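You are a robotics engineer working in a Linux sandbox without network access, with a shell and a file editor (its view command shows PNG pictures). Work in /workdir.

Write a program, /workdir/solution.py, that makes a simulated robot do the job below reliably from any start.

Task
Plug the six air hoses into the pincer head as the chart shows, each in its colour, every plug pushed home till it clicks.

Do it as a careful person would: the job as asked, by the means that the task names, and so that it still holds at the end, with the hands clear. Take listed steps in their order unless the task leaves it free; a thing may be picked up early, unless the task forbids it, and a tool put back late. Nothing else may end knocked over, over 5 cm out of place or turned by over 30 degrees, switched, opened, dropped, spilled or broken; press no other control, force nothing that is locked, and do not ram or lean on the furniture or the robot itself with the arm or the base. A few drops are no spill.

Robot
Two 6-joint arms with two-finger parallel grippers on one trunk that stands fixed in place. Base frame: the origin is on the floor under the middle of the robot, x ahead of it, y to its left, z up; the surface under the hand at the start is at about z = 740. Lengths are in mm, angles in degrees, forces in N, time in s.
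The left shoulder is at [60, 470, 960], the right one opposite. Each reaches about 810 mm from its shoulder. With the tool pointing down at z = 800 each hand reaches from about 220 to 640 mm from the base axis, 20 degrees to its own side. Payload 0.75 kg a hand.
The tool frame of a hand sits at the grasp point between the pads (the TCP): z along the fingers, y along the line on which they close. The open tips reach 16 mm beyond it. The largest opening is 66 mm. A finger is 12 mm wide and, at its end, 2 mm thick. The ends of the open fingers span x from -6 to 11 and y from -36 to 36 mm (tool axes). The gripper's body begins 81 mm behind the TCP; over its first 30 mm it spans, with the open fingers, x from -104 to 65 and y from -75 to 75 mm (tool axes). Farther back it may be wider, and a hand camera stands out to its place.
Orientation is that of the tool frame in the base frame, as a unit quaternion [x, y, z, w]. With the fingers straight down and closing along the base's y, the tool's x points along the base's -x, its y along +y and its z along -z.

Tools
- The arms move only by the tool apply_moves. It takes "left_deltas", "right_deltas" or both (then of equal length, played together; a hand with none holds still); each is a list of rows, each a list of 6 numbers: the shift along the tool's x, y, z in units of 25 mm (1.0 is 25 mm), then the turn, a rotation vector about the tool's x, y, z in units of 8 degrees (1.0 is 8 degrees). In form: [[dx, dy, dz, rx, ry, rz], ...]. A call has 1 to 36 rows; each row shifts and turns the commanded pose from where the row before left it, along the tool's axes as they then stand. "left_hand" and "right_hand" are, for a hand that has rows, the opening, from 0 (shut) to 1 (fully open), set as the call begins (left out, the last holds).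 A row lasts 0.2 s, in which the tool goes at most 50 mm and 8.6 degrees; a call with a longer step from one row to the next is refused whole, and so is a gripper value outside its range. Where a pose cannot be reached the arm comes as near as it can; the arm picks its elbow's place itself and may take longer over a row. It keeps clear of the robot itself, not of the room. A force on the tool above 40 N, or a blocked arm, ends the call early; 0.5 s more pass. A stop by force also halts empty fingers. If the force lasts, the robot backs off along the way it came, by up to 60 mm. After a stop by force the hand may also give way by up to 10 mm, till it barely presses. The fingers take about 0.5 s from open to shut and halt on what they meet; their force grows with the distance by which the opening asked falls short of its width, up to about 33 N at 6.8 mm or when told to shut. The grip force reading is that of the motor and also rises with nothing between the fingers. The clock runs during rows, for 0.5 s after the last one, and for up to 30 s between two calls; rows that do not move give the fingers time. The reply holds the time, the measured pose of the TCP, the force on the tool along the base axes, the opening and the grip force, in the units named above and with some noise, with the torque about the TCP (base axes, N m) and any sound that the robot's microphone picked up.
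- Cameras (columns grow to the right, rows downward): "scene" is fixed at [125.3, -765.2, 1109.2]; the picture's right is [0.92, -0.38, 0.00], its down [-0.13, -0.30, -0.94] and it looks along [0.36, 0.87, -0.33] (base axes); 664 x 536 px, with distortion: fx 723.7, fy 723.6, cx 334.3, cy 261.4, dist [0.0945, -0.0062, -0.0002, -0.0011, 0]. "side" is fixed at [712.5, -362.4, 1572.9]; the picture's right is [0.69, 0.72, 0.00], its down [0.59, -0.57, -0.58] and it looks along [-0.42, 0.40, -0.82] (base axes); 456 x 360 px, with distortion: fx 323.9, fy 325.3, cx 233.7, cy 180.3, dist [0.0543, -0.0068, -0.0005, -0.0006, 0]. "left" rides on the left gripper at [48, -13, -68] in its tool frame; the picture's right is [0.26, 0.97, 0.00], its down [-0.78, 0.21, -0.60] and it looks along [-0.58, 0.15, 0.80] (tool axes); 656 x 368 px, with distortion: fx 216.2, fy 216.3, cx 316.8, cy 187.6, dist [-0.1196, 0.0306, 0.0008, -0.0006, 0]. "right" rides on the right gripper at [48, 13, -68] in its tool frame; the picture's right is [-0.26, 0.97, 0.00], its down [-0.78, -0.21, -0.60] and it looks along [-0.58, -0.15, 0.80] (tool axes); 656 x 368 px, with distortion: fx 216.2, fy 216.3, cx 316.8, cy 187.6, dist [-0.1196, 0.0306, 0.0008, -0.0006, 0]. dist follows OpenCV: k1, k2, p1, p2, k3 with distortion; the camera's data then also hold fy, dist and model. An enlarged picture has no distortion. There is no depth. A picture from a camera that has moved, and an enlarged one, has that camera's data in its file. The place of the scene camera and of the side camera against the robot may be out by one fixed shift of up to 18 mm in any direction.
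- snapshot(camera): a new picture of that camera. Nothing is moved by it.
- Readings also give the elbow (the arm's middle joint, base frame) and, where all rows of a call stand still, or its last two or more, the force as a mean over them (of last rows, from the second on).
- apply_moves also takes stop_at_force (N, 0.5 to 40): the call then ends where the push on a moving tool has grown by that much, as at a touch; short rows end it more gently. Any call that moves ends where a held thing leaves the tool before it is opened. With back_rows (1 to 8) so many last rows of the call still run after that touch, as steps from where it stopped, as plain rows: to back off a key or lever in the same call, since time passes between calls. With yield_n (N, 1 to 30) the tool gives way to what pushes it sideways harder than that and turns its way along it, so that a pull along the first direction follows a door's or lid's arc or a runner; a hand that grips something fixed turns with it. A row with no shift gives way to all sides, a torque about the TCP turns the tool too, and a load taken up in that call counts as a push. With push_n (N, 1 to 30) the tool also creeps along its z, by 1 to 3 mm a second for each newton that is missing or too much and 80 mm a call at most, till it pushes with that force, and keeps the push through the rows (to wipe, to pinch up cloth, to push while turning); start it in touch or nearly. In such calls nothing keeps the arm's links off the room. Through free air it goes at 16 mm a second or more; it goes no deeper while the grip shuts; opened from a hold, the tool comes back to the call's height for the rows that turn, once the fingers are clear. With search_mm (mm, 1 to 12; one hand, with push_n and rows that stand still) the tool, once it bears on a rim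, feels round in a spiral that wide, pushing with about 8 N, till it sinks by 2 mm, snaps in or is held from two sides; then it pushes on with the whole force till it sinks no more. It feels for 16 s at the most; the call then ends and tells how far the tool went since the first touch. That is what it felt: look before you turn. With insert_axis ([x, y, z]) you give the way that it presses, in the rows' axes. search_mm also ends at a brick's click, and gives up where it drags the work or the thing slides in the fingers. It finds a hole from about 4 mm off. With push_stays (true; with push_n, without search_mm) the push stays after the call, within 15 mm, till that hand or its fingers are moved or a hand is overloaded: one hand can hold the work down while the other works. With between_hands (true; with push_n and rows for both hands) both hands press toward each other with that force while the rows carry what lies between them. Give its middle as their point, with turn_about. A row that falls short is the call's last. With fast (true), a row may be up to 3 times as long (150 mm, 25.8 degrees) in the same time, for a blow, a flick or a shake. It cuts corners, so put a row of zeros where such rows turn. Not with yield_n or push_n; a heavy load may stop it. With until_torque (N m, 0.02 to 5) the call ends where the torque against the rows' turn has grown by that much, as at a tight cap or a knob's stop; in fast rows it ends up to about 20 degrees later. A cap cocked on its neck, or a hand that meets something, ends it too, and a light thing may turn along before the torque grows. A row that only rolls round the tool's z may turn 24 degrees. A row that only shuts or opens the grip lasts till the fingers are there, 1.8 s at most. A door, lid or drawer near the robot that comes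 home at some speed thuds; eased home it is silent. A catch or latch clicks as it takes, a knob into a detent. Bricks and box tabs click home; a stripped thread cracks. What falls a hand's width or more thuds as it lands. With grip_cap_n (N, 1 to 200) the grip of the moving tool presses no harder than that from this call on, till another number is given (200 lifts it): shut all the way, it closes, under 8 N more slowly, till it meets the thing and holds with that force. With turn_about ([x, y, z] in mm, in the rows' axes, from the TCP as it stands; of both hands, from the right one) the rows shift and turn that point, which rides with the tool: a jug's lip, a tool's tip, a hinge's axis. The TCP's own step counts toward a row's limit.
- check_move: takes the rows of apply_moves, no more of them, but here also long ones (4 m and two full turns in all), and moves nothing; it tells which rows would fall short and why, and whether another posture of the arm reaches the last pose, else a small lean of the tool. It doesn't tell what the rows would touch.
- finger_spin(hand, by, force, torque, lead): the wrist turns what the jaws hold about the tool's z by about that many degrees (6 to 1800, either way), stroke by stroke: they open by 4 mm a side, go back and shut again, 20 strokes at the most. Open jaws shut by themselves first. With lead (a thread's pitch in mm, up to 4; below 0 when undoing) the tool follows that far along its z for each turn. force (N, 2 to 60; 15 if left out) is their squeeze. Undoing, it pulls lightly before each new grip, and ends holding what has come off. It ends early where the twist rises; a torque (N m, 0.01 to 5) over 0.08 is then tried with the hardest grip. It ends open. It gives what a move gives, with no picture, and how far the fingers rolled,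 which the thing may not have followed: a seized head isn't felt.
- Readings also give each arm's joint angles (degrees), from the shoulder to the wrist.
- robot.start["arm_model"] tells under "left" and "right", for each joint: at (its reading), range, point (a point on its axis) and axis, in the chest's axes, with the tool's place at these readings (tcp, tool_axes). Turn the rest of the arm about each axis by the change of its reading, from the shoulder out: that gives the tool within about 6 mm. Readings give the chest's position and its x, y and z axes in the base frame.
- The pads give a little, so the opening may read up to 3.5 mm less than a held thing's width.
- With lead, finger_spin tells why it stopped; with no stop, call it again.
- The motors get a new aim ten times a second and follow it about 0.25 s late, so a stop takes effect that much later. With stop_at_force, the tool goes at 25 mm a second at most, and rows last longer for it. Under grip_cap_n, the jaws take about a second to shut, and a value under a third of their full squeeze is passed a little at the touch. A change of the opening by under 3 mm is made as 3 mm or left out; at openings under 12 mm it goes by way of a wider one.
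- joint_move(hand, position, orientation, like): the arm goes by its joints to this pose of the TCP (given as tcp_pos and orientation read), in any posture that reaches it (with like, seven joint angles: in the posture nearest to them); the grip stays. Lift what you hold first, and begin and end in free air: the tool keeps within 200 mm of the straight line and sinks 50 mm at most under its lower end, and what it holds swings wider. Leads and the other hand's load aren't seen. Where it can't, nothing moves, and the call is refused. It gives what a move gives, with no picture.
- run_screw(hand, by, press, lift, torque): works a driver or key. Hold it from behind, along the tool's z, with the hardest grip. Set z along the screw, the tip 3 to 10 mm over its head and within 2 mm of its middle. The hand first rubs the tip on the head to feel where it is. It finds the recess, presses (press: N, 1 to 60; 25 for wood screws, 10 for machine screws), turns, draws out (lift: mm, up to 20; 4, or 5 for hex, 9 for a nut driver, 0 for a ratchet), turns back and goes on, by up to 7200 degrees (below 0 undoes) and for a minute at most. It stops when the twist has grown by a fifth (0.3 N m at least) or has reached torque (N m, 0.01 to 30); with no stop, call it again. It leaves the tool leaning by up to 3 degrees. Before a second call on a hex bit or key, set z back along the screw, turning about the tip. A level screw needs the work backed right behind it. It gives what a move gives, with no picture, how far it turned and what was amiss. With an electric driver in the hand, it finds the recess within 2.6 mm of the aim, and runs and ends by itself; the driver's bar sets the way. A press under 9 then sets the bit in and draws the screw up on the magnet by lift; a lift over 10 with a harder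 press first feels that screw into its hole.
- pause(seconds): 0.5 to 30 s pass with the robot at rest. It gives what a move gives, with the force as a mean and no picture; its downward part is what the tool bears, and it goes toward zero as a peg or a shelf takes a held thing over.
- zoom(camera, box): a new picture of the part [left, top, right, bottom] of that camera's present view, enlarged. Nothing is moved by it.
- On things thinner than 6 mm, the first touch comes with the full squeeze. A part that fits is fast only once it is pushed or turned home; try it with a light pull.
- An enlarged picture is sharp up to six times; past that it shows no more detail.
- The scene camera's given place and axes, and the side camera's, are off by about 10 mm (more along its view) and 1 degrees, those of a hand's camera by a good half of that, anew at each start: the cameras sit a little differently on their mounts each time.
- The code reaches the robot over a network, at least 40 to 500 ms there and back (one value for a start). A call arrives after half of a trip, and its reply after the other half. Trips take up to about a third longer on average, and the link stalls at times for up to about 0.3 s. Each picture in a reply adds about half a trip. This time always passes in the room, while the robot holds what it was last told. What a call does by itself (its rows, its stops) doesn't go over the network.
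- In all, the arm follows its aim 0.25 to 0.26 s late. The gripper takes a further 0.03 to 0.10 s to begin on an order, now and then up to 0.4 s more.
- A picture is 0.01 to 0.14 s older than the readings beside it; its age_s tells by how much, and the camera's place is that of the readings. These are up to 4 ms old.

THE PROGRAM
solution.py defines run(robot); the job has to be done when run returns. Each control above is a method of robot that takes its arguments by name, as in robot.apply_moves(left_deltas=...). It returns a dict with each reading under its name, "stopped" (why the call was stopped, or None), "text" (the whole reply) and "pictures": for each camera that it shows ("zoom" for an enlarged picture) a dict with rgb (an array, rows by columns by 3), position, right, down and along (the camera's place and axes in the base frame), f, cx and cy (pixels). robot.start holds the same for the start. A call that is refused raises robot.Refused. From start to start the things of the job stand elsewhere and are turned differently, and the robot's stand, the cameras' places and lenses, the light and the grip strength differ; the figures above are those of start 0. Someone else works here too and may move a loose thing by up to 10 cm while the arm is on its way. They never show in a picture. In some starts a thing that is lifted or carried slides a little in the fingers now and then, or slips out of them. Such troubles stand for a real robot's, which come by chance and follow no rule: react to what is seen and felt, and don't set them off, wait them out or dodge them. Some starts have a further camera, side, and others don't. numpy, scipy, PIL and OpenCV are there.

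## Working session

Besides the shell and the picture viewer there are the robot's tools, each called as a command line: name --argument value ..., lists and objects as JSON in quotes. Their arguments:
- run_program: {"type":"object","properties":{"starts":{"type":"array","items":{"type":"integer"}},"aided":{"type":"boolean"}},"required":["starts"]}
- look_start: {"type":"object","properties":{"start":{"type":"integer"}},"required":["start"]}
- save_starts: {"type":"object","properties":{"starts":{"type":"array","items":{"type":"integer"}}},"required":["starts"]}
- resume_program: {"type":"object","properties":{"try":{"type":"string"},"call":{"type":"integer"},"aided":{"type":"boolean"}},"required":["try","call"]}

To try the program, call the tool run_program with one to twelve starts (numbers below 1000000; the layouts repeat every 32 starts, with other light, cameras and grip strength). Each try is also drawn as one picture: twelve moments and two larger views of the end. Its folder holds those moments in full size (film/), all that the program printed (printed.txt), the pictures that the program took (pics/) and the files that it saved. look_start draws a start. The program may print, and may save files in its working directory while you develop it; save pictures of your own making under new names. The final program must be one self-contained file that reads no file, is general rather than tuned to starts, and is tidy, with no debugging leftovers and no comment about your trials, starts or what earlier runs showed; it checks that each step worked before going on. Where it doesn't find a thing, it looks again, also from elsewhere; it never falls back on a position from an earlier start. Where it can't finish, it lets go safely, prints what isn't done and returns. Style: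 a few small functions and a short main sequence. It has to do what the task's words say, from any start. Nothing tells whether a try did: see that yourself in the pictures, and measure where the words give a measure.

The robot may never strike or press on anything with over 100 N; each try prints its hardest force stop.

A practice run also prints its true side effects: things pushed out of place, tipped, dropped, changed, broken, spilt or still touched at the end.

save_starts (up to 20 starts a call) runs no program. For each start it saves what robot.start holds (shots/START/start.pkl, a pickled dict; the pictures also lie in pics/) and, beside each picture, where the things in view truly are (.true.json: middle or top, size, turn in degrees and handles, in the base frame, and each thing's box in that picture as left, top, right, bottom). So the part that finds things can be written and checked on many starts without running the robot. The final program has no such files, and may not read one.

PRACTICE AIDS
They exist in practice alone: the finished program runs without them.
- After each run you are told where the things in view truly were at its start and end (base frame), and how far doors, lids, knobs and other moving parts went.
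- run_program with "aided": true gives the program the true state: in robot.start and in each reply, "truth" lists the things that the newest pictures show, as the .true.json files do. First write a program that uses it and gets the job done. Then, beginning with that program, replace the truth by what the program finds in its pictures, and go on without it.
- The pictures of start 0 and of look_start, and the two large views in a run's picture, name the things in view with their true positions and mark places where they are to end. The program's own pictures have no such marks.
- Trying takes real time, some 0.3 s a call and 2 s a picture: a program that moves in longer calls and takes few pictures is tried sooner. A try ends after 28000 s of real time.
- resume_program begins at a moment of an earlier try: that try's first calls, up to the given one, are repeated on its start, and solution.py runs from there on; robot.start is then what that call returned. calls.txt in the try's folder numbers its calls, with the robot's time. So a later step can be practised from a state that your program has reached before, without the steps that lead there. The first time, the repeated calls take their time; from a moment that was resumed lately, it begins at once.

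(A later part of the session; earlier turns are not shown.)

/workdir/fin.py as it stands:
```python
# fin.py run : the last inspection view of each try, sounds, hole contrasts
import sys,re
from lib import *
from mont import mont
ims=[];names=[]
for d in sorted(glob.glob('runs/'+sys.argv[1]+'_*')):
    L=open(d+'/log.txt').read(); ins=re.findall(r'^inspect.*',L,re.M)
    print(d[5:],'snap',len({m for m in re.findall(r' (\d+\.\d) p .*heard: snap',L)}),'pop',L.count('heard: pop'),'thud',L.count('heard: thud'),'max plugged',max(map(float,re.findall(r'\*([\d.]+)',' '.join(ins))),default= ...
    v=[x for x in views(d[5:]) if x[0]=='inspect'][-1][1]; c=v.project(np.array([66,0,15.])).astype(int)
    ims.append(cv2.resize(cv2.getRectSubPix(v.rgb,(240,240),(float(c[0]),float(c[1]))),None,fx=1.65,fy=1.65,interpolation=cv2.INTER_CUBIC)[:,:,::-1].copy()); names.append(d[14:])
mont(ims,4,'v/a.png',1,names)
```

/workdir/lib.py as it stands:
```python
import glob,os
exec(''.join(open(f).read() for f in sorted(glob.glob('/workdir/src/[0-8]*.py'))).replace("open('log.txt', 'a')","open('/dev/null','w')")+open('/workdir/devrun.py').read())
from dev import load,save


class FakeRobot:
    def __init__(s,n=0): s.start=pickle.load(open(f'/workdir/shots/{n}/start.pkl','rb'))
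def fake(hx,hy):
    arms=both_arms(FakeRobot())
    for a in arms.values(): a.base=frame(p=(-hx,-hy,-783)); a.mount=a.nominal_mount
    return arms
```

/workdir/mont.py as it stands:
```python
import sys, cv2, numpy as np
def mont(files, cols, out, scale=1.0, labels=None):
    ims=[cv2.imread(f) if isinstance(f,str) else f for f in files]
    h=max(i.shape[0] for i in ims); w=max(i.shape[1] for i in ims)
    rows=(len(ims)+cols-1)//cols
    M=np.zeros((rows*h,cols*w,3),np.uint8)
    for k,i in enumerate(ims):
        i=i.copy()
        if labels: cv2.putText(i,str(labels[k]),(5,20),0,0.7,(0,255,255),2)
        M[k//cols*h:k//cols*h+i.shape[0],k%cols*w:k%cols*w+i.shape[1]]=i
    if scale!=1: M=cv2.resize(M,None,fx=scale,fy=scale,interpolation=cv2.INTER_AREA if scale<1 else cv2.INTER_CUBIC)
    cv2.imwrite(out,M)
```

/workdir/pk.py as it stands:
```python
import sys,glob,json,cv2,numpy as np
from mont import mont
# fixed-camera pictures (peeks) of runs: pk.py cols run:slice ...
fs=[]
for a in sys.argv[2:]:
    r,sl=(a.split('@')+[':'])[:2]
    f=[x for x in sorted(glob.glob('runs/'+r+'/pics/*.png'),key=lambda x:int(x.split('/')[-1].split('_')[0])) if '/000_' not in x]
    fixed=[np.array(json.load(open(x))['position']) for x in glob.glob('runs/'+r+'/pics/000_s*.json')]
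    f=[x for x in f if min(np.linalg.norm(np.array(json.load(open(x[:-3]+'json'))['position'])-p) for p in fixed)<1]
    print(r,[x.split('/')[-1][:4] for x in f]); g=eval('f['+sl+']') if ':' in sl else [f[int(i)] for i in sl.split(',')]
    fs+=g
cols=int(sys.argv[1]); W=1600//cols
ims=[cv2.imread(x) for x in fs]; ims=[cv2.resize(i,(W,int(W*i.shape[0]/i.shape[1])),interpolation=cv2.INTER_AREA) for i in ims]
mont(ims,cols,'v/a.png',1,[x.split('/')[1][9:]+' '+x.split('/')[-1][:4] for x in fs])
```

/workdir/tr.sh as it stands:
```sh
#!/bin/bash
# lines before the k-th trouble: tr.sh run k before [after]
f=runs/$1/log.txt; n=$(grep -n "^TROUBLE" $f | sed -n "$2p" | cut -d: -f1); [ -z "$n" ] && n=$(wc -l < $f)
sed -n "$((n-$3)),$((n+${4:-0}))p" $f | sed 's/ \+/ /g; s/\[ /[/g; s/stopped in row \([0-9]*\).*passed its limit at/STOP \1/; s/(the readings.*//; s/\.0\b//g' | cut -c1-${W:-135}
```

run_program --starts '[67,93,66,70,74,79,71,76,80,86,65,81]'

```text
start 67: the program ran to its end; ended at 1728 s after 703 calls; force stops 0; side effects: none; picture: runs/049_start67/film.png
truly, at the start (base frame, mm): blue air hose middle [258.0, 281.0, 743.0]; blue hose plug middle [206.0, 194.0, 747.0], turned -17.0 degrees; blue hose plug middle [248.0, 181.0, 747.0], turned -17.0 degrees; red air hose middle [390.0, 291.0, 743.0]; red hose plug middle [328.0, 212.0, 747.0], turned -25.0 degrees; red hose plug middle [367.0, 193.0, 747.0], turned 154.0 degrees; red air hose middle [494.0, 304.0, 743.0]; red hose plug middle [465.0, 207.0, 747.0], turned -4.0 degrees; red hose plug middle [509.0, 204.0, 747.0], turned 175.0 degrees; red air hose middle [235.0, -405.0, 743.0]; red hose plug middle [218.0, -299.0, 747.0], turned 180.0 degrees; red hose plug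 middle [265.0, -314.0, 747.0], turned 177.0 degrees; blue air hose middle [333.0, -343.0, 743.0]; blue hose plug middle [321.0, -241.0, 747.0], turned 177.0 degrees; blue hose plug middle [363.0, -250.0, 747.0], turned -7.0 degrees; blue air hose middle [420.0, -408.0, 743.0]
truly, at the end (base frame, mm): blue air hose middle [411.0, -178.0, 841.0]; blue hose plug middle [470.0, -145.0, 791.0], turned 102.0 degrees; blue hose plug middle [338.0, -150.0, 791.0], turned -122.0 degrees; red air hose middle [375.0, -88.0, 828.0]; red hose plug middle [405.0, -50.0, 791.0], turned 89.0 degrees; red hose plug middle [338.0, -30.0, 791.0], turned 75.0 degrees; red air hose middle [386.0, -106.0, 882.0]; red hose plug middle [405.0, -145.0, 791.0], turned 115.0 degrees; red hose plug middle [338.0, -70.0, 791.0], turned 173.0 degrees; red air hose middle [387.0, 14.0, 883.0]; red hose plug middle [405.0, 45.0, 791.0], turned 53.0 degrees; red hose plug middle [338.0, 10.0, 791.0], turned 2.0 degrees; blue air hose middle [411.0, 48.0, 884.0]; blue hose plug middle [470.0, 45.0, 791.0], turned 75.0 degrees; blue hose plug middle [338.0, 50.0, 791.0], turned -7.0 degrees; blue air hose middle [425.0, -107.0, 813.0]

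start 93: the program ran to its end; ended at 2089 s after 837 calls; force stops 0; side effects: none; picture: runs/049_start93/film.png
truly, at the start (base frame, mm): blue air hose middle [333.0, 392.0, 743.0]; blue hose plug middle [330.0, 290.0, 747.0], turned 11.0 degrees; blue hose plug middle [373.0, 299.0, 747.0], turned 12.0 degrees; red air hose middle [524.0, 369.0, 743.0]; red hose plug middle [469.0, 285.0, 747.0], turned -20.0 degrees; red hose plug middle [510.0, 269.0, 747.0], turned 159.0 degrees; red air hose middle [646.0, 379.0, 743.0]; red hose plug middle [640.0, 278.0, 747.0], turned 10.0 degrees; red hose plug middle [684.0, 286.0, 747.0], turned -171.0 degrees; red air hose middle [340.0, -259.0, 743.0]; red hose plug middle [350.0, -158.0, 747.0], turned 160.0 degrees; red hose plug middle [392.0, -172.0, 747.0], turned 161.0 degrees; blue air hose middle [457.0, -309.0, 743.0]; blue hose plug middle [439.0, -210.0, 747.0], turned 167.0 degrees; blue hose plug middle [483.0, -212.0, 747.0], turned -2.0 degrees; blue air hose middle [590.0, -314.0, 743.0]
truly, at the end (base frame, mm): blue air hose middle [510.0, -49.0, 885.0]; blue hose plug middle [570.0, -45.0, 791.0], turned 104.0 degrees; blue hose plug middle [438.0, -50.0, 791.0], turned 177.0 degrees; red air hose middle [496.0, 77.0, 851.0]; red hose plug middle [505.0, 145.0, 791.0], turned 112.0 degrees; red hose plug middle [438.0, 110.0, 791.0], turned 69.0 degrees; red air hose middle [494.0, 24.0, 802.0]; red hose plug middle [505.0, 50.0, 791.0], turned 108.0 degrees; red hose plug middle [438.0, 70.0, 791.0], turned 131.0 degrees; red air hose middle [498.0, 30.0, 863.0]; red hose plug middle [505.0, -45.0, 791.0], turned 74.0 degrees; red hose plug middle [438.0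, 30.0, 791.0], turned 121.0 degrees; blue air hose middle [513.0, 98.0, 848.0]; blue hose plug middle [570.0, 145.0, 791.0], turned 64.0 degrees; blue hose plug middle [438.0, 150.0, 791.0], turned -39.0 degrees; blue air hose middle [500.0, 56.0, 868.0]
Trouble: the fingers missed the plug.

start 66: the program ran to its end; ended at 1642 s after 697 calls; force stops 0; side effects: none; picture: runs/049_start66/film.png
truly, at the start (base frame, mm): blue air hose middle [315.0, 229.0, 746.0]; blue hose plug middle [230.0, 178.0, 747.0], turned 140.0 degrees; blue hose plug middle [270.0, 133.0, 747.0], turned 146.0 degrees; red air hose middle [342.0, 248.0, 743.0]; red hose plug middle [366.0, 150.0, 747.0], turned 26.0 degrees; red hose plug middle [405.0, 170.0, 747.0], turned -156.0 degrees; red air hose middle [500.0, 228.0, 743.0]; red hose plug middle [474.0, 130.0, 747.0], turned -2.0 degrees; red hose plug middle [518.0, 129.0, 747.0], turned 177.0 degrees; red air hose middle [271.0, -391.0, 743.0]; red hose plug middle [248.0, -292.0, 747.0], turned 179.0 degrees; red hose plug middle [292.0, -291.0, 747.0], turned 180.0 degrees; blue air hose middle [357.0, -409.0, 743.0]; blue hose plug middle [333.0, -311.0, 747.0], turned 171.0 degrees; blue hose plug middle [377.0, -310.0, 747.0], turned 2.0 degrees; blue air hose middle [503.0, -423.0, 743.0]
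truly, at the end (base frame, mm): blue air hose middle [410.0, -211.0, 844.0]; blue hose plug middle [470.0, -195.0, 791.0], turned 105.0 degrees; blue hose plug middle [338.0, -200.0, 791.0], turned -133.0 degrees; red air hose middle [383.0, -157.0, 884.0]; red hose plug middle [405.0, -195.0, 791.0], turned 112.0 degrees; red hose plug middle [338.0, -120.0, 791.0], turned 152.0 degrees; red air hose middle [375.0, -108.0, 885.0]; red hose plug middle [405.0, -100.0, 791.0], turned 110.0 degrees; red hose plug middle [338.0, -80.0, 791.0], turned 81.0 degrees; red air hose middle [387.0, -31.0, 885.0]; red hose plug middle [405.0, -6.0, 791.0], turned 71.0 degrees; red hose plug middle [338.0, -40.0, 791.0], turned -3.0 degrees; blue air hose middle [412.0, -3.0, 884.0]; blue hose plug middle [470.0, -5.0, 791.0], turned 64.0 degrees; blue hose plug middle [338.0, 0.0, 791.0], turned -14.0 degrees; blue air hose middle [409.0, -121.0, 882.0]

start 70: the program ran to its end; ended at 1585 s after 693 calls; force stops 0; side effects: none; picture: runs/049_start70/film.png
truly, at the start (base frame, mm): blue air hose middle [341.0, 289.0, 743.0]; blue hose plug middle [280.0, 208.0, 747.0], turned -25.0 degrees; blue hose plug middle [320.0, 190.0, 747.0], turned -24.0 degrees; red air hose middle [413.0, 308.0, 743.0]; red hose plug middle [376.0, 214.0, 747.0], turned -8.0 degrees; red hose plug middle [420.0, 207.0, 747.0], turned 172.0 degrees; red air hose middle [531.0, 245.0, 743.0]; red hose plug middle [472.0, 164.0, 747.0], turned -23.0 degrees; red hose plug middle [512.0, 146.0, 747.0], turned 156.0 degrees; red air hose middle [255.0, -331.0, 743.0]; red hose plug middle [254.0, -230.0, 747.0], turned 166.0 degrees; red hose plug middle [298.0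, -239.0, 747.0], turned 167.0 degrees; blue air hose middle [409.0, -411.0, 743.0]; blue hose plug middle [382.0, -314.0, 747.0], turned 172.0 degrees; blue hose plug middle [426.0, -311.0, 747.0], turned 3.0 degrees; blue air hose middle [527.0, -355.0, 743.0]
truly, at the end (base frame, mm): blue air hose middle [413.0, -178.0, 842.0]; blue hose plug middle [470.0, -145.0, 791.0], turned 102.0 degrees; blue hose plug middle [338.0, -150.0, 791.0], turned -119.0 degrees; red air hose middle [374.0, -59.0, 885.0]; red hose plug middle [405.0, -50.0, 791.0], turned 113.0 degrees; red hose plug middle [338.0, -30.0, 791.0], turned 84.0 degrees; red air hose middle [383.0, -104.0, 882.0]; red hose plug middle [405.0, -145.0, 791.0], turned 109.0 degrees; red hose plug middle [338.0, -70.0, 791.0], turned 177.0 degrees; red air hose middle [386.0, 13.0, 884.0]; red hose plug middle [405.0, 44.0, 791.0], turned 67.0 degrees; red hose plug middle [338.0, 10.0, 791.0], turned -14.0 degrees; blue air hose middle [415.0, 50.0, 883.0]; blue hose plug middle [470.0, 44.0, 791.0], turned 62.0 degrees; blue hose plug middle [338.0, 50.0, 791.0], turned -10.0 degrees; blue air hose middle [409.0, -73.0, 881.0]

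start 74: the program ran to its end; ended at 1576 s after 668 calls; force stops 0; side effects: none; picture: runs/049_start74/film.png
truly, at the start (base frame, mm): blue air hose middle [277.0, 378.0, 746.0]; blue hose plug middle [248.0, 285.0, 747.0], turned 171.0 degrees; blue hose plug middle [296.0, 282.0, 747.0], turned -165.0 degrees; red air hose middle [379.0, 351.0, 743.0]; red hose plug middle [375.0, 250.0, 747.0], turned 7.0 degrees; red hose plug middle [418.0, 257.0, 747.0], turned -169.0 degrees; red air hose middle [518.0, 328.0, 743.0]; red hose plug middle [531.0, 228.0, 747.0], turned 21.0 degrees; red hose plug middle [572.0, 243.0, 747.0], turned -160.0 degrees; red air hose middle [263.0, -331.0, 743.0]; red hose plug middle [214.0, -242.0, 747.0], turned -165.0 degrees; red hose plug middle [257.0, -230.0, 747.0], turned -164.0 degrees; blue air hose middle [341.0, -334.0, 743.0]; blue hose plug middle [352.0, -234.0, 747.0], turned 156.0 degrees; blue hose plug middle [394.0, -249.0, 747.0], turned -19.0 degrees; blue air hose middle [522.0, -297.0, 743.0]
truly, at the end (base frame, mm): blue air hose middle [405.0, -71.0, 879.0]; blue hose plug middle [470.0, -94.0, 791.0], turned -92.0 degrees; blue hose plug middle [338.0, -100.0, 791.0], turned -2.0 degrees; red air hose middle [372.0, -10.0, 884.0]; red hose plug middle [405.0, 0.0, 791.0], turned 109.0 degrees; red hose plug middle [338.0, 20.0, 791.0], turned 88.0 degrees; red air hose middle [392.0, -52.0, 881.0]; red hose plug middle [405.0, -95.0, 791.0], turned 119.0 degrees; red hose plug middle [338.0, -20.0, 791.0], turned 174.0 degrees; red air hose middle [383.0, 71.0, 886.0]; red hose plug middle [405.0, 95.0, 791.0], turned 66.0 degrees; red hose plug middle [338.0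, 60.0, 791.0], turned 3.0 degrees; blue air hose middle [412.0, 100.0, 884.0]; blue hose plug middle [470.0, 95.0, 791.0], turned 62.0 degrees; blue hose plug middle [338.0, 100.0, 791.0], turned 11.0 degrees; blue air hose middle [407.0, -31.0, 877.0]

start 79: the program ran to its end; ended at 1770 s after 710 calls; force stops 0; side effects: none; picture: runs/049_start79/film.png
truly, at the start (base frame, mm): blue air hose middle [235.0, 223.0, 743.0]; blue hose plug middle [231.0, 121.0, 747.0], turned 11.0 degrees; blue hose plug middle [274.0, 129.0, 747.0], turned 11.0 degrees; red air hose middle [356.0, 194.0, 743.0]; red hose plug middle [316.0, 101.0, 747.0], turned -10.0 degrees; red hose plug middle [359.0, 93.0, 747.0], turned 169.0 degrees; red air hose middle [567.0, 156.0, 743.0]; red hose plug middle [583.0, 56.0, 747.0], turned 22.0 degrees; red hose plug middle [624.0, 72.0, 747.0], turned -159.0 degrees; red air hose middle [325.0, -418.0, 743.0]; red hose plug middle [260.0, -340.0, 747.0], turned -154.0 degrees; red hose plug middle [299.0, -319.0, 747.0], turned -153.0 degrees; blue air hose middle [422.0, -452.0, 745.0]; blue hose plug middle [360.0, -368.0, 747.0], turned 28.0 degrees; blue hose plug middle [408.0, -354.0, 747.0], turned 15.0 degrees; blue air hose middle [446.0, -400.0, 744.0]
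truly, at the end (base frame, mm): blue air hose middle [410.0, -235.0, 837.0]; blue hose plug middle [470.0, -195.0, 791.0], turned 112.0 degrees; blue hose plug middle [338.0, -200.0, 791.0], turned -149.0 degrees; red air hose middle [392.0, -76.0, 840.0]; red hose plug middle [405.0, -5.0, 791.0], turned 96.0 degrees; red hose plug middle [338.0, -40.0, 791.0], turned 27.0 degrees; red air hose middle [372.0, -148.0, 826.0]; red hose plug middle [405.0, -100.0, 791.0], turned 96.0 degrees; red hose plug middle [338.0, -80.0, 791.0], turned 102.0 degrees; red air hose middle [405.0, -117.0, 855.0]; red hose plug middle [405.0, -195.0, 791.0], turned 84.0 degrees; red hose plug middle [338.0, -120.0, 791.0], turned 104.0 degrees; blue air hose middle [408.0, -5.0, 884.0]; blue hose plug middle [470.0, -5.0, 791.0], turned 85.0 degrees; blue hose plug middle [338.0, 0.0, 791.0], turned -20.0 degrees; blue air hose middle [394.0, -79.0, 836.0]

start 71: the program ran to its end; ended at 1602 s after 678 calls; force stops 0; side effects: none; picture: runs/049_start71/film.png
truly, at the start (base frame, mm): blue air hose middle [282.0, 346.0, 743.0]; blue hose plug middle [222.0, 264.0, 747.0], turned -23.0 degrees; blue hose plug middle [262.0, 246.0, 747.0], turned -23.0 degrees; red air hose middle [391.0, 386.0, 743.0]; red hose plug middle [325.0, 309.0, 747.0], turned -27.0 degrees; red hose plug middle [364.0, 289.0, 747.0], turned 152.0 degrees; red air hose middle [566.0, 342.0, 743.0]; red hose plug middle [497.0, 268.0, 747.0], turned -30.0 degrees; red hose plug middle [535.0, 246.0, 747.0], turned 149.0 degrees; red air hose middle [291.0, -246.0, 743.0]; red hose plug middle [264.0, -148.0, 747.0], turned -179.0 degrees; red hose plug middle [308.0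, -146.0, 747.0], turned -178.0 degrees; blue air hose middle [383.0, -296.0, 743.0]; blue hose plug middle [379.0, -195.0, 747.0], turned 159.0 degrees; blue hose plug middle [422.0, -203.0, 747.0], turned -10.0 degrees; blue air hose middle [497.0, -282.0, 743.0]
truly, at the end (base frame, mm): blue air hose middle [411.0, -47.0, 885.0]; blue hose plug middle [470.0, -45.0, 791.0], turned 114.0 degrees; blue hose plug middle [338.0, -50.0, 791.0], turned -180.0 degrees; red air hose middle [374.0, 37.0, 883.0]; red hose plug middle [405.0, 50.0, 791.0], turned 103.0 degrees; red hose plug middle [338.0, 70.0, 791.0], turned 101.0 degrees; red air hose middle [385.0, -2.0, 883.0]; red hose plug middle [405.0, -45.0, 791.0], turned 104.0 degrees; red hose plug middle [338.0, 30.0, 791.0], turned -178.0 degrees; red air hose middle [381.0, 124.0, 887.0]; red hose plug middle [405.0, 145.0, 791.0], turned 81.0 degrees; red hose plug middle [338.0, 110.0, 791.0], turned 12.0 degrees; blue air hose middle [413.0, 137.0, 881.0]; blue hose plug middle [470.0, 144.0, 791.0], turned 69.0 degrees; blue hose plug middle [338.0, 150.0, 791.0], turned -74.0 degrees; blue air hose middle [409.0, 24.0, 882.0]

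start 76: the program ran to its end; ended at 1656 s after 689 calls; force stops 0; side effects: none; picture: runs/049_start76/film.png
truly, at the start (base frame, mm): blue air hose middle [264.0, 339.0, 743.0]; blue hose plug middle [213.0, 251.0, 747.0], turned -17.0 degrees; blue hose plug middle [255.0, 238.0, 747.0], turned -17.0 degrees; red air hose middle [344.0, 348.0, 743.0]; red hose plug middle [319.0, 250.0, 747.0], turned -1.0 degrees; red hose plug middle [363.0, 249.0, 747.0], turned 178.0 degrees; red air hose middle [559.0, 351.0, 743.0]; red hose plug middle [482.0, 286.0, 747.0], turned -37.0 degrees; red hose plug middle [516.0, 260.0, 747.0], turned 142.0 degrees; red air hose middle [239.0, -252.0, 743.0]; red hose plug middle [210.0, -154.0, 747.0], turned -178.0 degrees; red hose plug middle [254.0, -152.0, 747.0], turned -177.0 degrees; blue air hose middle [332.0, -299.0, 743.0]; blue hose plug middle [323.0, -199.0, 747.0], turned 162.0 degrees; blue hose plug middle [367.0, -205.0, 747.0], turned -7.0 degrees; blue air hose middle [542.0, -284.0, 743.0]
truly, at the end (base frame, mm): blue air hose middle [412.0, -46.0, 884.0]; blue hose plug middle [470.0, -45.0, 791.0], turned 115.0 degrees; blue hose plug middle [338.0, -50.0, 791.0], turned -176.0 degrees; red air hose middle [388.0, 18.0, 856.0]; red hose plug middle [405.0, 50.0, 791.0], turned 93.0 degrees; red hose plug middle [338.0, 70.0, 791.0], turned 65.0 degrees; red air hose middle [384.0, -3.0, 884.0]; red hose plug middle [405.0, -45.0, 791.0], turned 114.0 degrees; red hose plug middle [338.0, 30.0, 791.0], turned 178.0 degrees; red air hose middle [379.0, 129.0, 888.0]; red hose plug middle [405.0, 145.0, 791.0], turned 65.0 degrees; red hose plug middle [338.0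, 110.0, 791.0], turned 30.0 degrees; blue air hose middle [411.0, 131.0, 880.0]; blue hose plug middle [470.0, 144.0, 791.0], turned 64.0 degrees; blue hose plug middle [338.0, 150.0, 791.0], turned -88.0 degrees; blue air hose middle [404.0, 37.0, 880.0]

start 80: the program ran to its end; ended at 1696 s after 696 calls; force stops 0; side effects: none; picture: runs/049_start80/film.png
truly, at the start (base frame, mm): blue air hose middle [308.0, 423.0, 743.0]; blue hose plug middle [273.0, 328.0, 747.0], turned -7.0 degrees; blue hose plug middle [316.0, 322.0, 747.0], turned -7.0 degrees; red air hose middle [407.0, 416.0, 743.0]; red hose plug middle [367.0, 324.0, 747.0], turned -11.0 degrees; red hose plug middle [410.0, 315.0, 747.0], turned 168.0 degrees; red air hose middle [482.0, 396.0, 743.0]; red hose plug middle [499.0, 297.0, 747.0], turned 26.0 degrees; red hose plug middle [540.0, 313.0, 747.0], turned -158.0 degrees; red air hose middle [271.0, -202.0, 743.0]; red hose plug middle [209.0, -122.0, 747.0], turned -157.0 degrees; red hose plug middle [248.0, -103.0, 747.0], turned -156.0 degrees; blue air hose middle [381.0, -206.0, 743.0]; blue hose plug middle [383.0, -105.0, 747.0], turned 156.0 degrees; blue hose plug middle [426.0, -115.0, 747.0], turned -13.0 degrees; blue air hose middle [493.0, -235.0, 743.0]
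truly, at the end (base frame, mm): blue air hose middle [411.0, 4.0, 885.0]; blue hose plug middle [470.0, 5.0, 791.0], turned 113.0 degrees; blue hose plug middle [338.0, 0.0, 791.0], turned -173.0 degrees; red air hose middle [373.0, 85.0, 883.0]; red hose plug middle [405.0, 100.0, 791.0], turned 106.0 degrees; red hose plug middle [338.0, 120.0, 791.0], turned 88.0 degrees; red air hose middle [386.0, 50.0, 882.0]; red hose plug middle [405.0, 5.0, 791.0], turned 117.0 degrees; red hose plug middle [338.0, 80.0, 791.0], turned 177.0 degrees; red air hose middle [378.0, 201.0, 883.0]; red hose plug middle [405.0, 195.0, 791.0], turned 77.0 degrees; red hose plug middle [338.0, 161.0, 791.0], turned 37.0 degrees; blue air hose middle [407.0, 173.0, 879.0]; blue hose plug middle [470.0, 195.0, 791.0], turned 61.0 degrees; blue hose plug middle [338.0, 200.0, 791.0], turned -84.0 degrees; blue air hose middle [410.0, 72.0, 881.0]

start 86: the program ran to its end; ended at 1883 s after 799 calls; force stops 0; side effects: none; picture: runs/049_start86/film.png
truly, at the start (base frame, mm): blue air hose middle [393.0, 351.0, 743.0]; blue hose plug middle [319.0, 281.0, 747.0], turned -34.0 degrees; blue hose plug middle [356.0, 257.0, 747.0], turned -33.0 degrees; red air hose middle [496.0, 423.0, 743.0]; red hose plug middle [482.0, 323.0, 747.0], turned 5.0 degrees; red hose plug middle [526.0, 326.0, 747.0], turned -176.0 degrees; red air hose middle [643.0, 431.0, 743.0]; red hose plug middle [596.0, 342.0, 747.0], turned -14.0 degrees; red hose plug middle [639.0, 330.0, 747.0], turned 164.0 degrees; red air hose middle [411.0, -198.0, 743.0]; red hose plug middle [382.0, -101.0, 747.0], turned -177.0 degrees; red hose plug middle [426.0, -98.0, 747.0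], turned -177.0 degrees; blue air hose middle [465.0, -254.0, 743.0]; blue hose plug middle [440.0, -156.0, 747.0], turned -179.0 degrees; blue hose plug middle [484.0, -155.0, 747.0], turned 2.0 degrees; blue air hose middle [626.0, -237.0, 743.0]
truly, at the end (base frame, mm): blue air hose middle [520.0, 37.0, 850.0]; blue hose plug middle [570.0, 100.0, 791.0], turned 94.0 degrees; blue hose plug middle [438.0, 40.0, 791.0], turned 132.0 degrees; red air hose middle [475.0, 19.0, 877.0]; red hose plug middle [505.0, 5.0, 791.0], turned 104.0 degrees; red hose plug middle [438.0, 80.0, 791.0], turned 168.0 degrees; red air hose middle [468.0, 68.0, 868.0]; red hose plug middle [505.0, 100.0, 791.0], turned -17.0 degrees; red hose plug middle [438.0, 120.0, 791.0], turned 127.0 degrees; red air hose middle [489.0, 171.0, 884.0]; red hose plug middle [505.0, 195.0, 791.0], turned 85.0 degrees; red hose plug middle [438.0, 160.0, 791.0], turned -43.0 degrees; blue air hose middle [514.0, 179.0, 879.0]; blue hose plug middle [570.0, 195.0, 791.0], turned 79.0 degrees; blue hose plug middle [438.0, 200.0, 791.0], turned -57.0 degrees; blue air hose middle [502.0, 19.0, 881.0]
Trouble: the plug did not stay in port LEFT blue.

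start 65: the program ran to its end; ended at 1692 s after 701 calls; force stops 0; side effects: none; picture: runs/049_start65/film.png
truly, at the start (base frame, mm): blue air hose middle [288.0, 377.0, 743.0]; blue hose plug middle [311.0, 278.0, 747.0], turned -154.0 degrees; blue hose plug middle [350.0, 297.0, 747.0], turned -154.0 degrees; red air hose middle [469.0, 446.0, 745.0]; red hose plug middle [456.0, 343.0, 747.0], turned -178.0 degrees; red hose plug middle [502.0, 353.0, 747.0], turned -160.0 degrees; red air hose middle [525.0, 412.0, 743.0]; red hose plug middle [544.0, 314.0, 747.0], turned -155.0 degrees; red hose plug middle [585.0, 330.0, 747.0], turned -158.0 degrees; red air hose middle [389.0, -232.0, 743.0]; red hose plug middle [362.0, -134.0, 747.0], turned -179.0 degrees; red hose plug middle [406.0, -132.0, 747.0], turned -178.0 degrees; blue air hose middle [494.0, -216.0, 743.0]; blue hose plug middle [449.0, -126.0, 747.0], turned -176.0 degrees; blue hose plug middle [491.0, -115.0, 747.0], turned 15.0 degrees; blue air hose middle [646.0, -199.0, 743.0]
truly, at the end (base frame, mm): blue air hose middle [516.0, 31.0, 806.0]; blue hose plug middle [570.0, 100.0, 791.0], turned 78.0 degrees; blue hose plug middle [438.0, 40.0, 791.0], turned -173.0 degrees; red air hose middle [481.0, 34.0, 882.0]; red hose plug middle [505.0, 5.0, 791.0], turned 104.0 degrees; red hose plug middle [438.0, 80.0, 791.0], turned 171.0 degrees; red air hose middle [483.0, 67.0, 868.0]; red hose plug middle [505.0, 100.0, 791.0], turned 83.0 degrees; red hose plug middle [438.0, 120.0, 791.0], turned 100.0 degrees; red air hose middle [489.0, 158.0, 881.0]; red hose plug middle [505.0, 195.0, 791.0], turned 83.0 degrees; red hose plug middle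 [438.0, 160.0, 791.0], turned -40.0 degrees; blue air hose middle [512.0, 180.0, 879.0]; blue hose plug middle [570.0, 195.0, 791.0], turned 66.0 degrees; blue hose plug middle [438.0, 200.0, 791.0], turned -53.0 degrees; blue air hose middle [502.0, 52.0, 854.0]

start 81: the program ran to its end; ended at 687 s after 303 calls; force stops 0; side effects: wh plug0a is still touched; picture: runs/049_start81/film.png
truly, at the start (base frame, mm): blue air hose middle [337.0, 259.0, 743.0]; blue hose plug middle [332.0, 158.0, 747.0], turned 10.0 degrees; blue hose plug middle [375.0, 165.0, 747.0], turned 11.0 degrees; red air hose middle [521.0, 307.0, 743.0]; red hose plug middle [474.0, 218.0, 747.0], turned -15.0 degrees; red hose plug middle [516.0, 206.0, 747.0], turned 164.0 degrees; red air hose middle [644.0, 253.0, 743.0]; red hose plug middle [592.0, 167.0, 747.0], turned -18.0 degrees; red hose plug middle [634.0, 153.0, 747.0], turned 161.0 degrees; red air hose middle [407.0, -363.0, 746.0]; red hose plug middle [357.0, -272.0, 747.0], turned -160.0 degrees; red hose plug middle [393.0, -266.0, 747.0], turned -159.0 degrees; blue air hose middle [468.0, -367.0, 744.0]; blue hose plug middle [456.0, -268.0, 747.0], turned 175.0 degrees; blue hose plug middle [498.0, -270.0, 747.0], turned 176.0 degrees; blue air hose middle [617.0, -369.0, 743.0]
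truly, at the end (base frame, mm): blue air hose middle [464.0, -243.0, 907.0]; blue hose plug middle [497.0, -386.0, 1018.0], turned 53.0 degrees; blue hose plug middle [438.0, -111.0, 792.0], turned 135.0 degrees; red air hose middle [521.0, 307.0, 743.0]; red hose plug middle [474.0, 218.0, 747.0], turned -15.0 degrees; red hose plug middle [516.0, 206.0, 747.0], turned 164.0 degrees; red air hose middle [644.0, 253.0, 743.0]; red hose plug middle [592.0, 167.0, 747.0], turned -18.0 degrees; red hose plug middle [634.0, 153.0, 747.0], turned 161.0 degrees; red air hose middle [466.0, 10.0, 807.0]; red hose plug middle [505.0, -50.0, 791.0], turned 81.0 degrees; red hose plug middle [438.0, -30.0, 791.0], turned -34.0 degrees; blue air hose middle [388.0, -308.0, 743.0]; blue hose plug middle [425.0, -215.0, 747.0], turned 133.0 degrees; blue hose plug middle [494.0, -269.0, 747.0], turned -58.0 degrees; blue air hose middle [617.0, -369.0, 743.0]
Trouble: stopped in row 34 (right hand): the arm was blocked (hand on something outside).
Trouble: stopped in row 7 (right hand): the arm was blocked (hand on something outside).
Trouble: stopped in row 7 (right hand): the arm was blocked (hand on something outside).
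Trouble: stopped in row 7 (right hand): the arm was blocked (hand on something outside).
Trouble: stopped in row 7 (right hand): the arm was blocked (hand on something outside).
Trouble: stopped in row 7 (right hand): the arm was blocked (hand on something outside).
Trouble: stopped in row 7 (right hand): the arm was blocked (hand on something outside).
Trouble: stopped in row 7 (right hand): the arm was blocked (hand on something outside).
Trouble: stopped in row 7 (right hand): the arm was blocked (hand on something outside).
Trouble: stopped in row 7 (right hand): the arm was blocked (hand on something outside).
Trouble: stopped in row 7 (right hand): the arm was blocked (hand on something outside).
Trouble: stopped in row 7 (right hand): the arm was blocked (hand on something outside).
Trouble: stopped in row 7 (right hand): the arm was blocked (hand on something outside).
Trouble: stopped in row 7 (right hand): the arm was blocked (hand on something outside).
Trouble: stopped in row 7 (right hand): the arm was blocked (hand on something outside).
Trouble: stopped in row 7 (right hand): the arm was blocked (hand on something outside).
Not done: the hose from port 2 to LEFT red.
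Not done: the hose from port 1 to LEFT blue.
Not done: the hose from port 4 to RIGHT red.
Not done: the hose from port 6 to RIGHT blue.
```

```bash
cd /workdir; python3 fin.py 049; cp v/a.png v/b.png; W=150 ./tr.sh 049_start81 1 32 10; python3 pk.py 3 049_start81@0:6
```

```text
049_start65 snap 12 pop 0 thud 0 max plugged 1.0 SNAG 0 PECK 0 MISS 0 stands 1.0
049_start66 snap 12 pop 0 thud 0 max plugged 1.1 SNAG 0 PECK 0 MISS 0 stands 1.05
049_start67 snap 12 pop 0 thud 0 max plugged 1.0 SNAG 0 PECK 0 MISS 0 stands 0.98
049_start70 snap 12 pop 0 thud 0 max plugged 1.1 SNAG 0 PECK 0 MISS 0 stands 1.0
049_start71 snap 12 pop 0 thud 0 max plugged 1.0 SNAG 0 PECK 0 MISS 0 stands 0.98
049_start74 snap 12 pop 0 thud 0 max plugged 1.1 SNAG 0 PECK 0 MISS 0 stands 0.97
049_start76 snap 12 pop 0 thud 0 max plugged 1.2 SNAG 0 PECK 0 MISS 0 stands 0.95
049_start79 snap 12 pop 0 thud 0 max plugged 1.3 SNAG 0 PECK 0 MISS 0 stands 1.1
049_start80 snap 12 pop 0 thud 0 max plugged 1.0 SNAG 0 PECK 0 MISS 0 stands 0.98
049_start81 snap 4 pop 1 thud 0 max plugged 0.9 SNAG 1 PECK 0 MISS 0 stands 0.97
049_start86 snap 12 pop 0 thud 0 max plugged 1.0 SNAG 0 PECK 3 MISS 0 stands 2.91
049_start93 snap 12 pop 0 thud 0 max plugged 1.1 SNAG 0 PECK 5 MISS 3 stands 0.99
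 r 616 p [0.6 -64.6 47.6] e [0.3 -0.1 1. ] F [-3.5 -4.8 11. ] q [30 33 101 72 43 -116] w 2.6 
 press 0 sunk 6.5 [-0. 0. 0.] 0
 r 617.6 p [-0.8 -65.7 41.3] e [-1.5 -1.1 -6.4] F [0.2 -1.4 4.6] q [30 34 102 72 43 -117] w 27.8 
 r 619.4 p [-4.4 -104.1 102. ] e [-3.8 6.1 -9.5] F [5.3 3.7 -3.6] q [25 24 105 62 50 -108] w 27.8 
HOME 5
PORT TOE blue right 80 17 619.4
 r 621.7 p [108.4 -127.3 71. ] e [-1.8 -4.1 6.9] F [-6.8 -1.9 1.6] q [19 37 87 62 47 -104] w 21.6 
 r 625.3 p [135.5 -9.8 63. ] e [4.4 -4.7 -1.1] F [-8.7 -4.7 1.3] q [30 52 60 52 46 -81] w 21.6 
 r 627.4 p [133.4 -4.1 60.2] e [2.3 0.9 4.1] F [0.3 0.5 1.7] q [30 52 60 53 45 -82] w 21.6 
 r 629.4 p [130.3 -4. 55.3] e [-0.8 1. -0.8] F [-0.5 -0.9 2. ] q [30 52 61 54 45 -83] w 21.6 
 r 631.4 p [131.5 -5.2 54.2] e [0.4 -0.2 -1.9] F [-3. -1.2 0.2] q [30 53 61 54 45 -83] w 21.6 
 r 633.1 p [131. -5.1 53.9] e [-0.5 0.1 -0.3] F [-2.5 -1.7 2.5] q [30 53 61 53 45 -83] w 2.1 
 r 634.5 p [132.1 -4.6 53.9] e [1. 0.4 4.8] F [0.5 0.3 4. ] q [30 53 61 54 45 -83] w 2.1 
contact [1. 0.4 -2.2]
 r 635.9 p [131.3 -4.3 52.1] e [5.4 5. 18.4] F [3.5 0.9 10.5] q [30 53 61 54 44 -83] w 2.1 
 press 8 sunk 1.9 [0. 0. 0.] 0
 r 637.3 p [130.7 -3.7 50.7] e [6.7 12.5 32.9] F [0.2 0.8 16.5] q [30 53 61 54 45 -84] w 2.3 
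 press 14 sunk 3.3 [0.5 -0.2 0. ] 0
 r 638.7 p [131. -5.7 46.7] e [5.2 20.2 41.8] F [-4.6 -1. 20.5] q [30 53 61 53 45 -84] w 2.1 heard: snap
 press 19 sunk 7.2 [1.3 -0.8 0. ] 0
 r 640.2 p [131.9 -3.5 47.4] e [-0.3 1.1 0.7] F [-7.2 -5. 6.6] q [30 54 60 54 45 -84] w 2.3 
 press 0 sunk 6.5 [0. -0. 0.] 0
 r 641.6 p [131.9 -4.3 43.4] e [0.1 -0.8 -4. ] F [-2.1 -1.7 2.5] q [30 54 60 54 45 -84] w 28.3 
 r 643.4 p [109.8 -42. 66.6] e [-14.5 6.1 -47. ] F [17.3 12.4 -15.3] q [28 46 71 53 48 -85] w 28.3 
SNAG
 r 644.6 p [106.9 -41.5 63.8] e [-2.8 0.6 -2.8] F [-4.4 -1.3 0.3] q [28 46 71 53 48 -85] w 28.3 
 r 645.9 p [107.4 -19.9 63.2] e [-1.7 -1.7 -0.6] F [-8.4 -5.3 1.7] q [30 48 67 51 48 -81] w 28.3 
 r 648 p [113.7 27. 132.1] e [0.3 -1.2 -21.7] F [0.1 0.9 -4.9] q [31 48 63 74 50 -92] w 28.3 heard: pop
HOME TOE blue
route right 30 lift 28 26 0
 l 655.4 p [48.6 360.1 150.2] e [-1.4 0.1 0.2] F [-6.2 1. 0.1] q [4 20 98 47 67 73] w 65.5 stopped in row 34 (right hand): the arm was blocked (hand o
 r 655.4 p [24.5 -277.6 134.9] e [-25.5 82.4 -15.1] F [6.3 22.7 -18.2] q [2 22 98 45 76 60] w 66 stopped in row 34 (right hand): the arm was blocked (
TROUBLE stopped in row 34 (right hand): the arm was blocked (hand on something outside); the commanded pose is now the measured one 655.4
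 l 657.5 p [49.1 360.4 150.1] e [-0.9 0.4 0.1] F [-1.6 0.3 0.8] q [4 20 98 47 67 73] w 65.5 stopped in row 7 (right hand): the arm was blocked (hand o
 r 657.5 p [22. -282.9 131.4] e [-28. 77.1 -18.6] F [-3.6 24.6 -15.9] q [2 22 98 43 76 63] w 66 stopped in row 7 (right hand): the arm was blocked (ha
TROUBLE stopped in row 7 (right hand): the arm was blocked (hand on something outside); the commanded pose is now the measured one 657.5
 l 659.6 p [49.2 360.3 150. ] e [-0.8 0.3 -0. ] F [-0.6 0. -0.7] q [4 20 98 47 67 73] w 65.5 stopped in row 7 (right hand): the arm was blocked (hand 
 r 659.6 p [20.5 -285.3 129.3] e [-29.5 74.7 -20.7] F [-5.8 23.2 -14.9] q [2 22 98 43 76 64] w 66 stopped in row 7 (right hand): the arm was blocked (
TROUBLE stopped in row 7 (right hand): the arm was blocked (hand on something outside); the commanded pose is now the measured one 659.6
 l 661.6 p [49.3 360.2 150.1] e [-0.7 0.2 0.1] F [-2.3 0.3 -0.2] q [4 20 98 47 67 73] w 65.5 stopped in row 7 (right hand): the arm was blocked (hand 
 r 661.6 p [20.4 -285.7 128.8] e [-29.6 74.3 -21.2] F [-5.8 23.8 -15.7] q [2 22 99 43 76 64] w 66 stopped in row 7 (right hand): the arm was blocked (
TROUBLE stopped in row 7 (right hand): the arm was blocked (hand on something outside); the commanded pose is now the measured one 661.6
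 l 663.7 p [49.3 360.2 150.1] e [-0.7 0.2 0.1] F [-2.9 0.4 0.8] q [4 20 98 47 67 73] w 65.5 stopped in row 7 (right hand): the arm was blocked (hand o
049_start81 ['213_', '316_', '318_', '320_', '322_', '325_', '327_', '329_', '331_', '333_', '335_', '337_', '339_', '341_', '343_', '345_', '347_']
```

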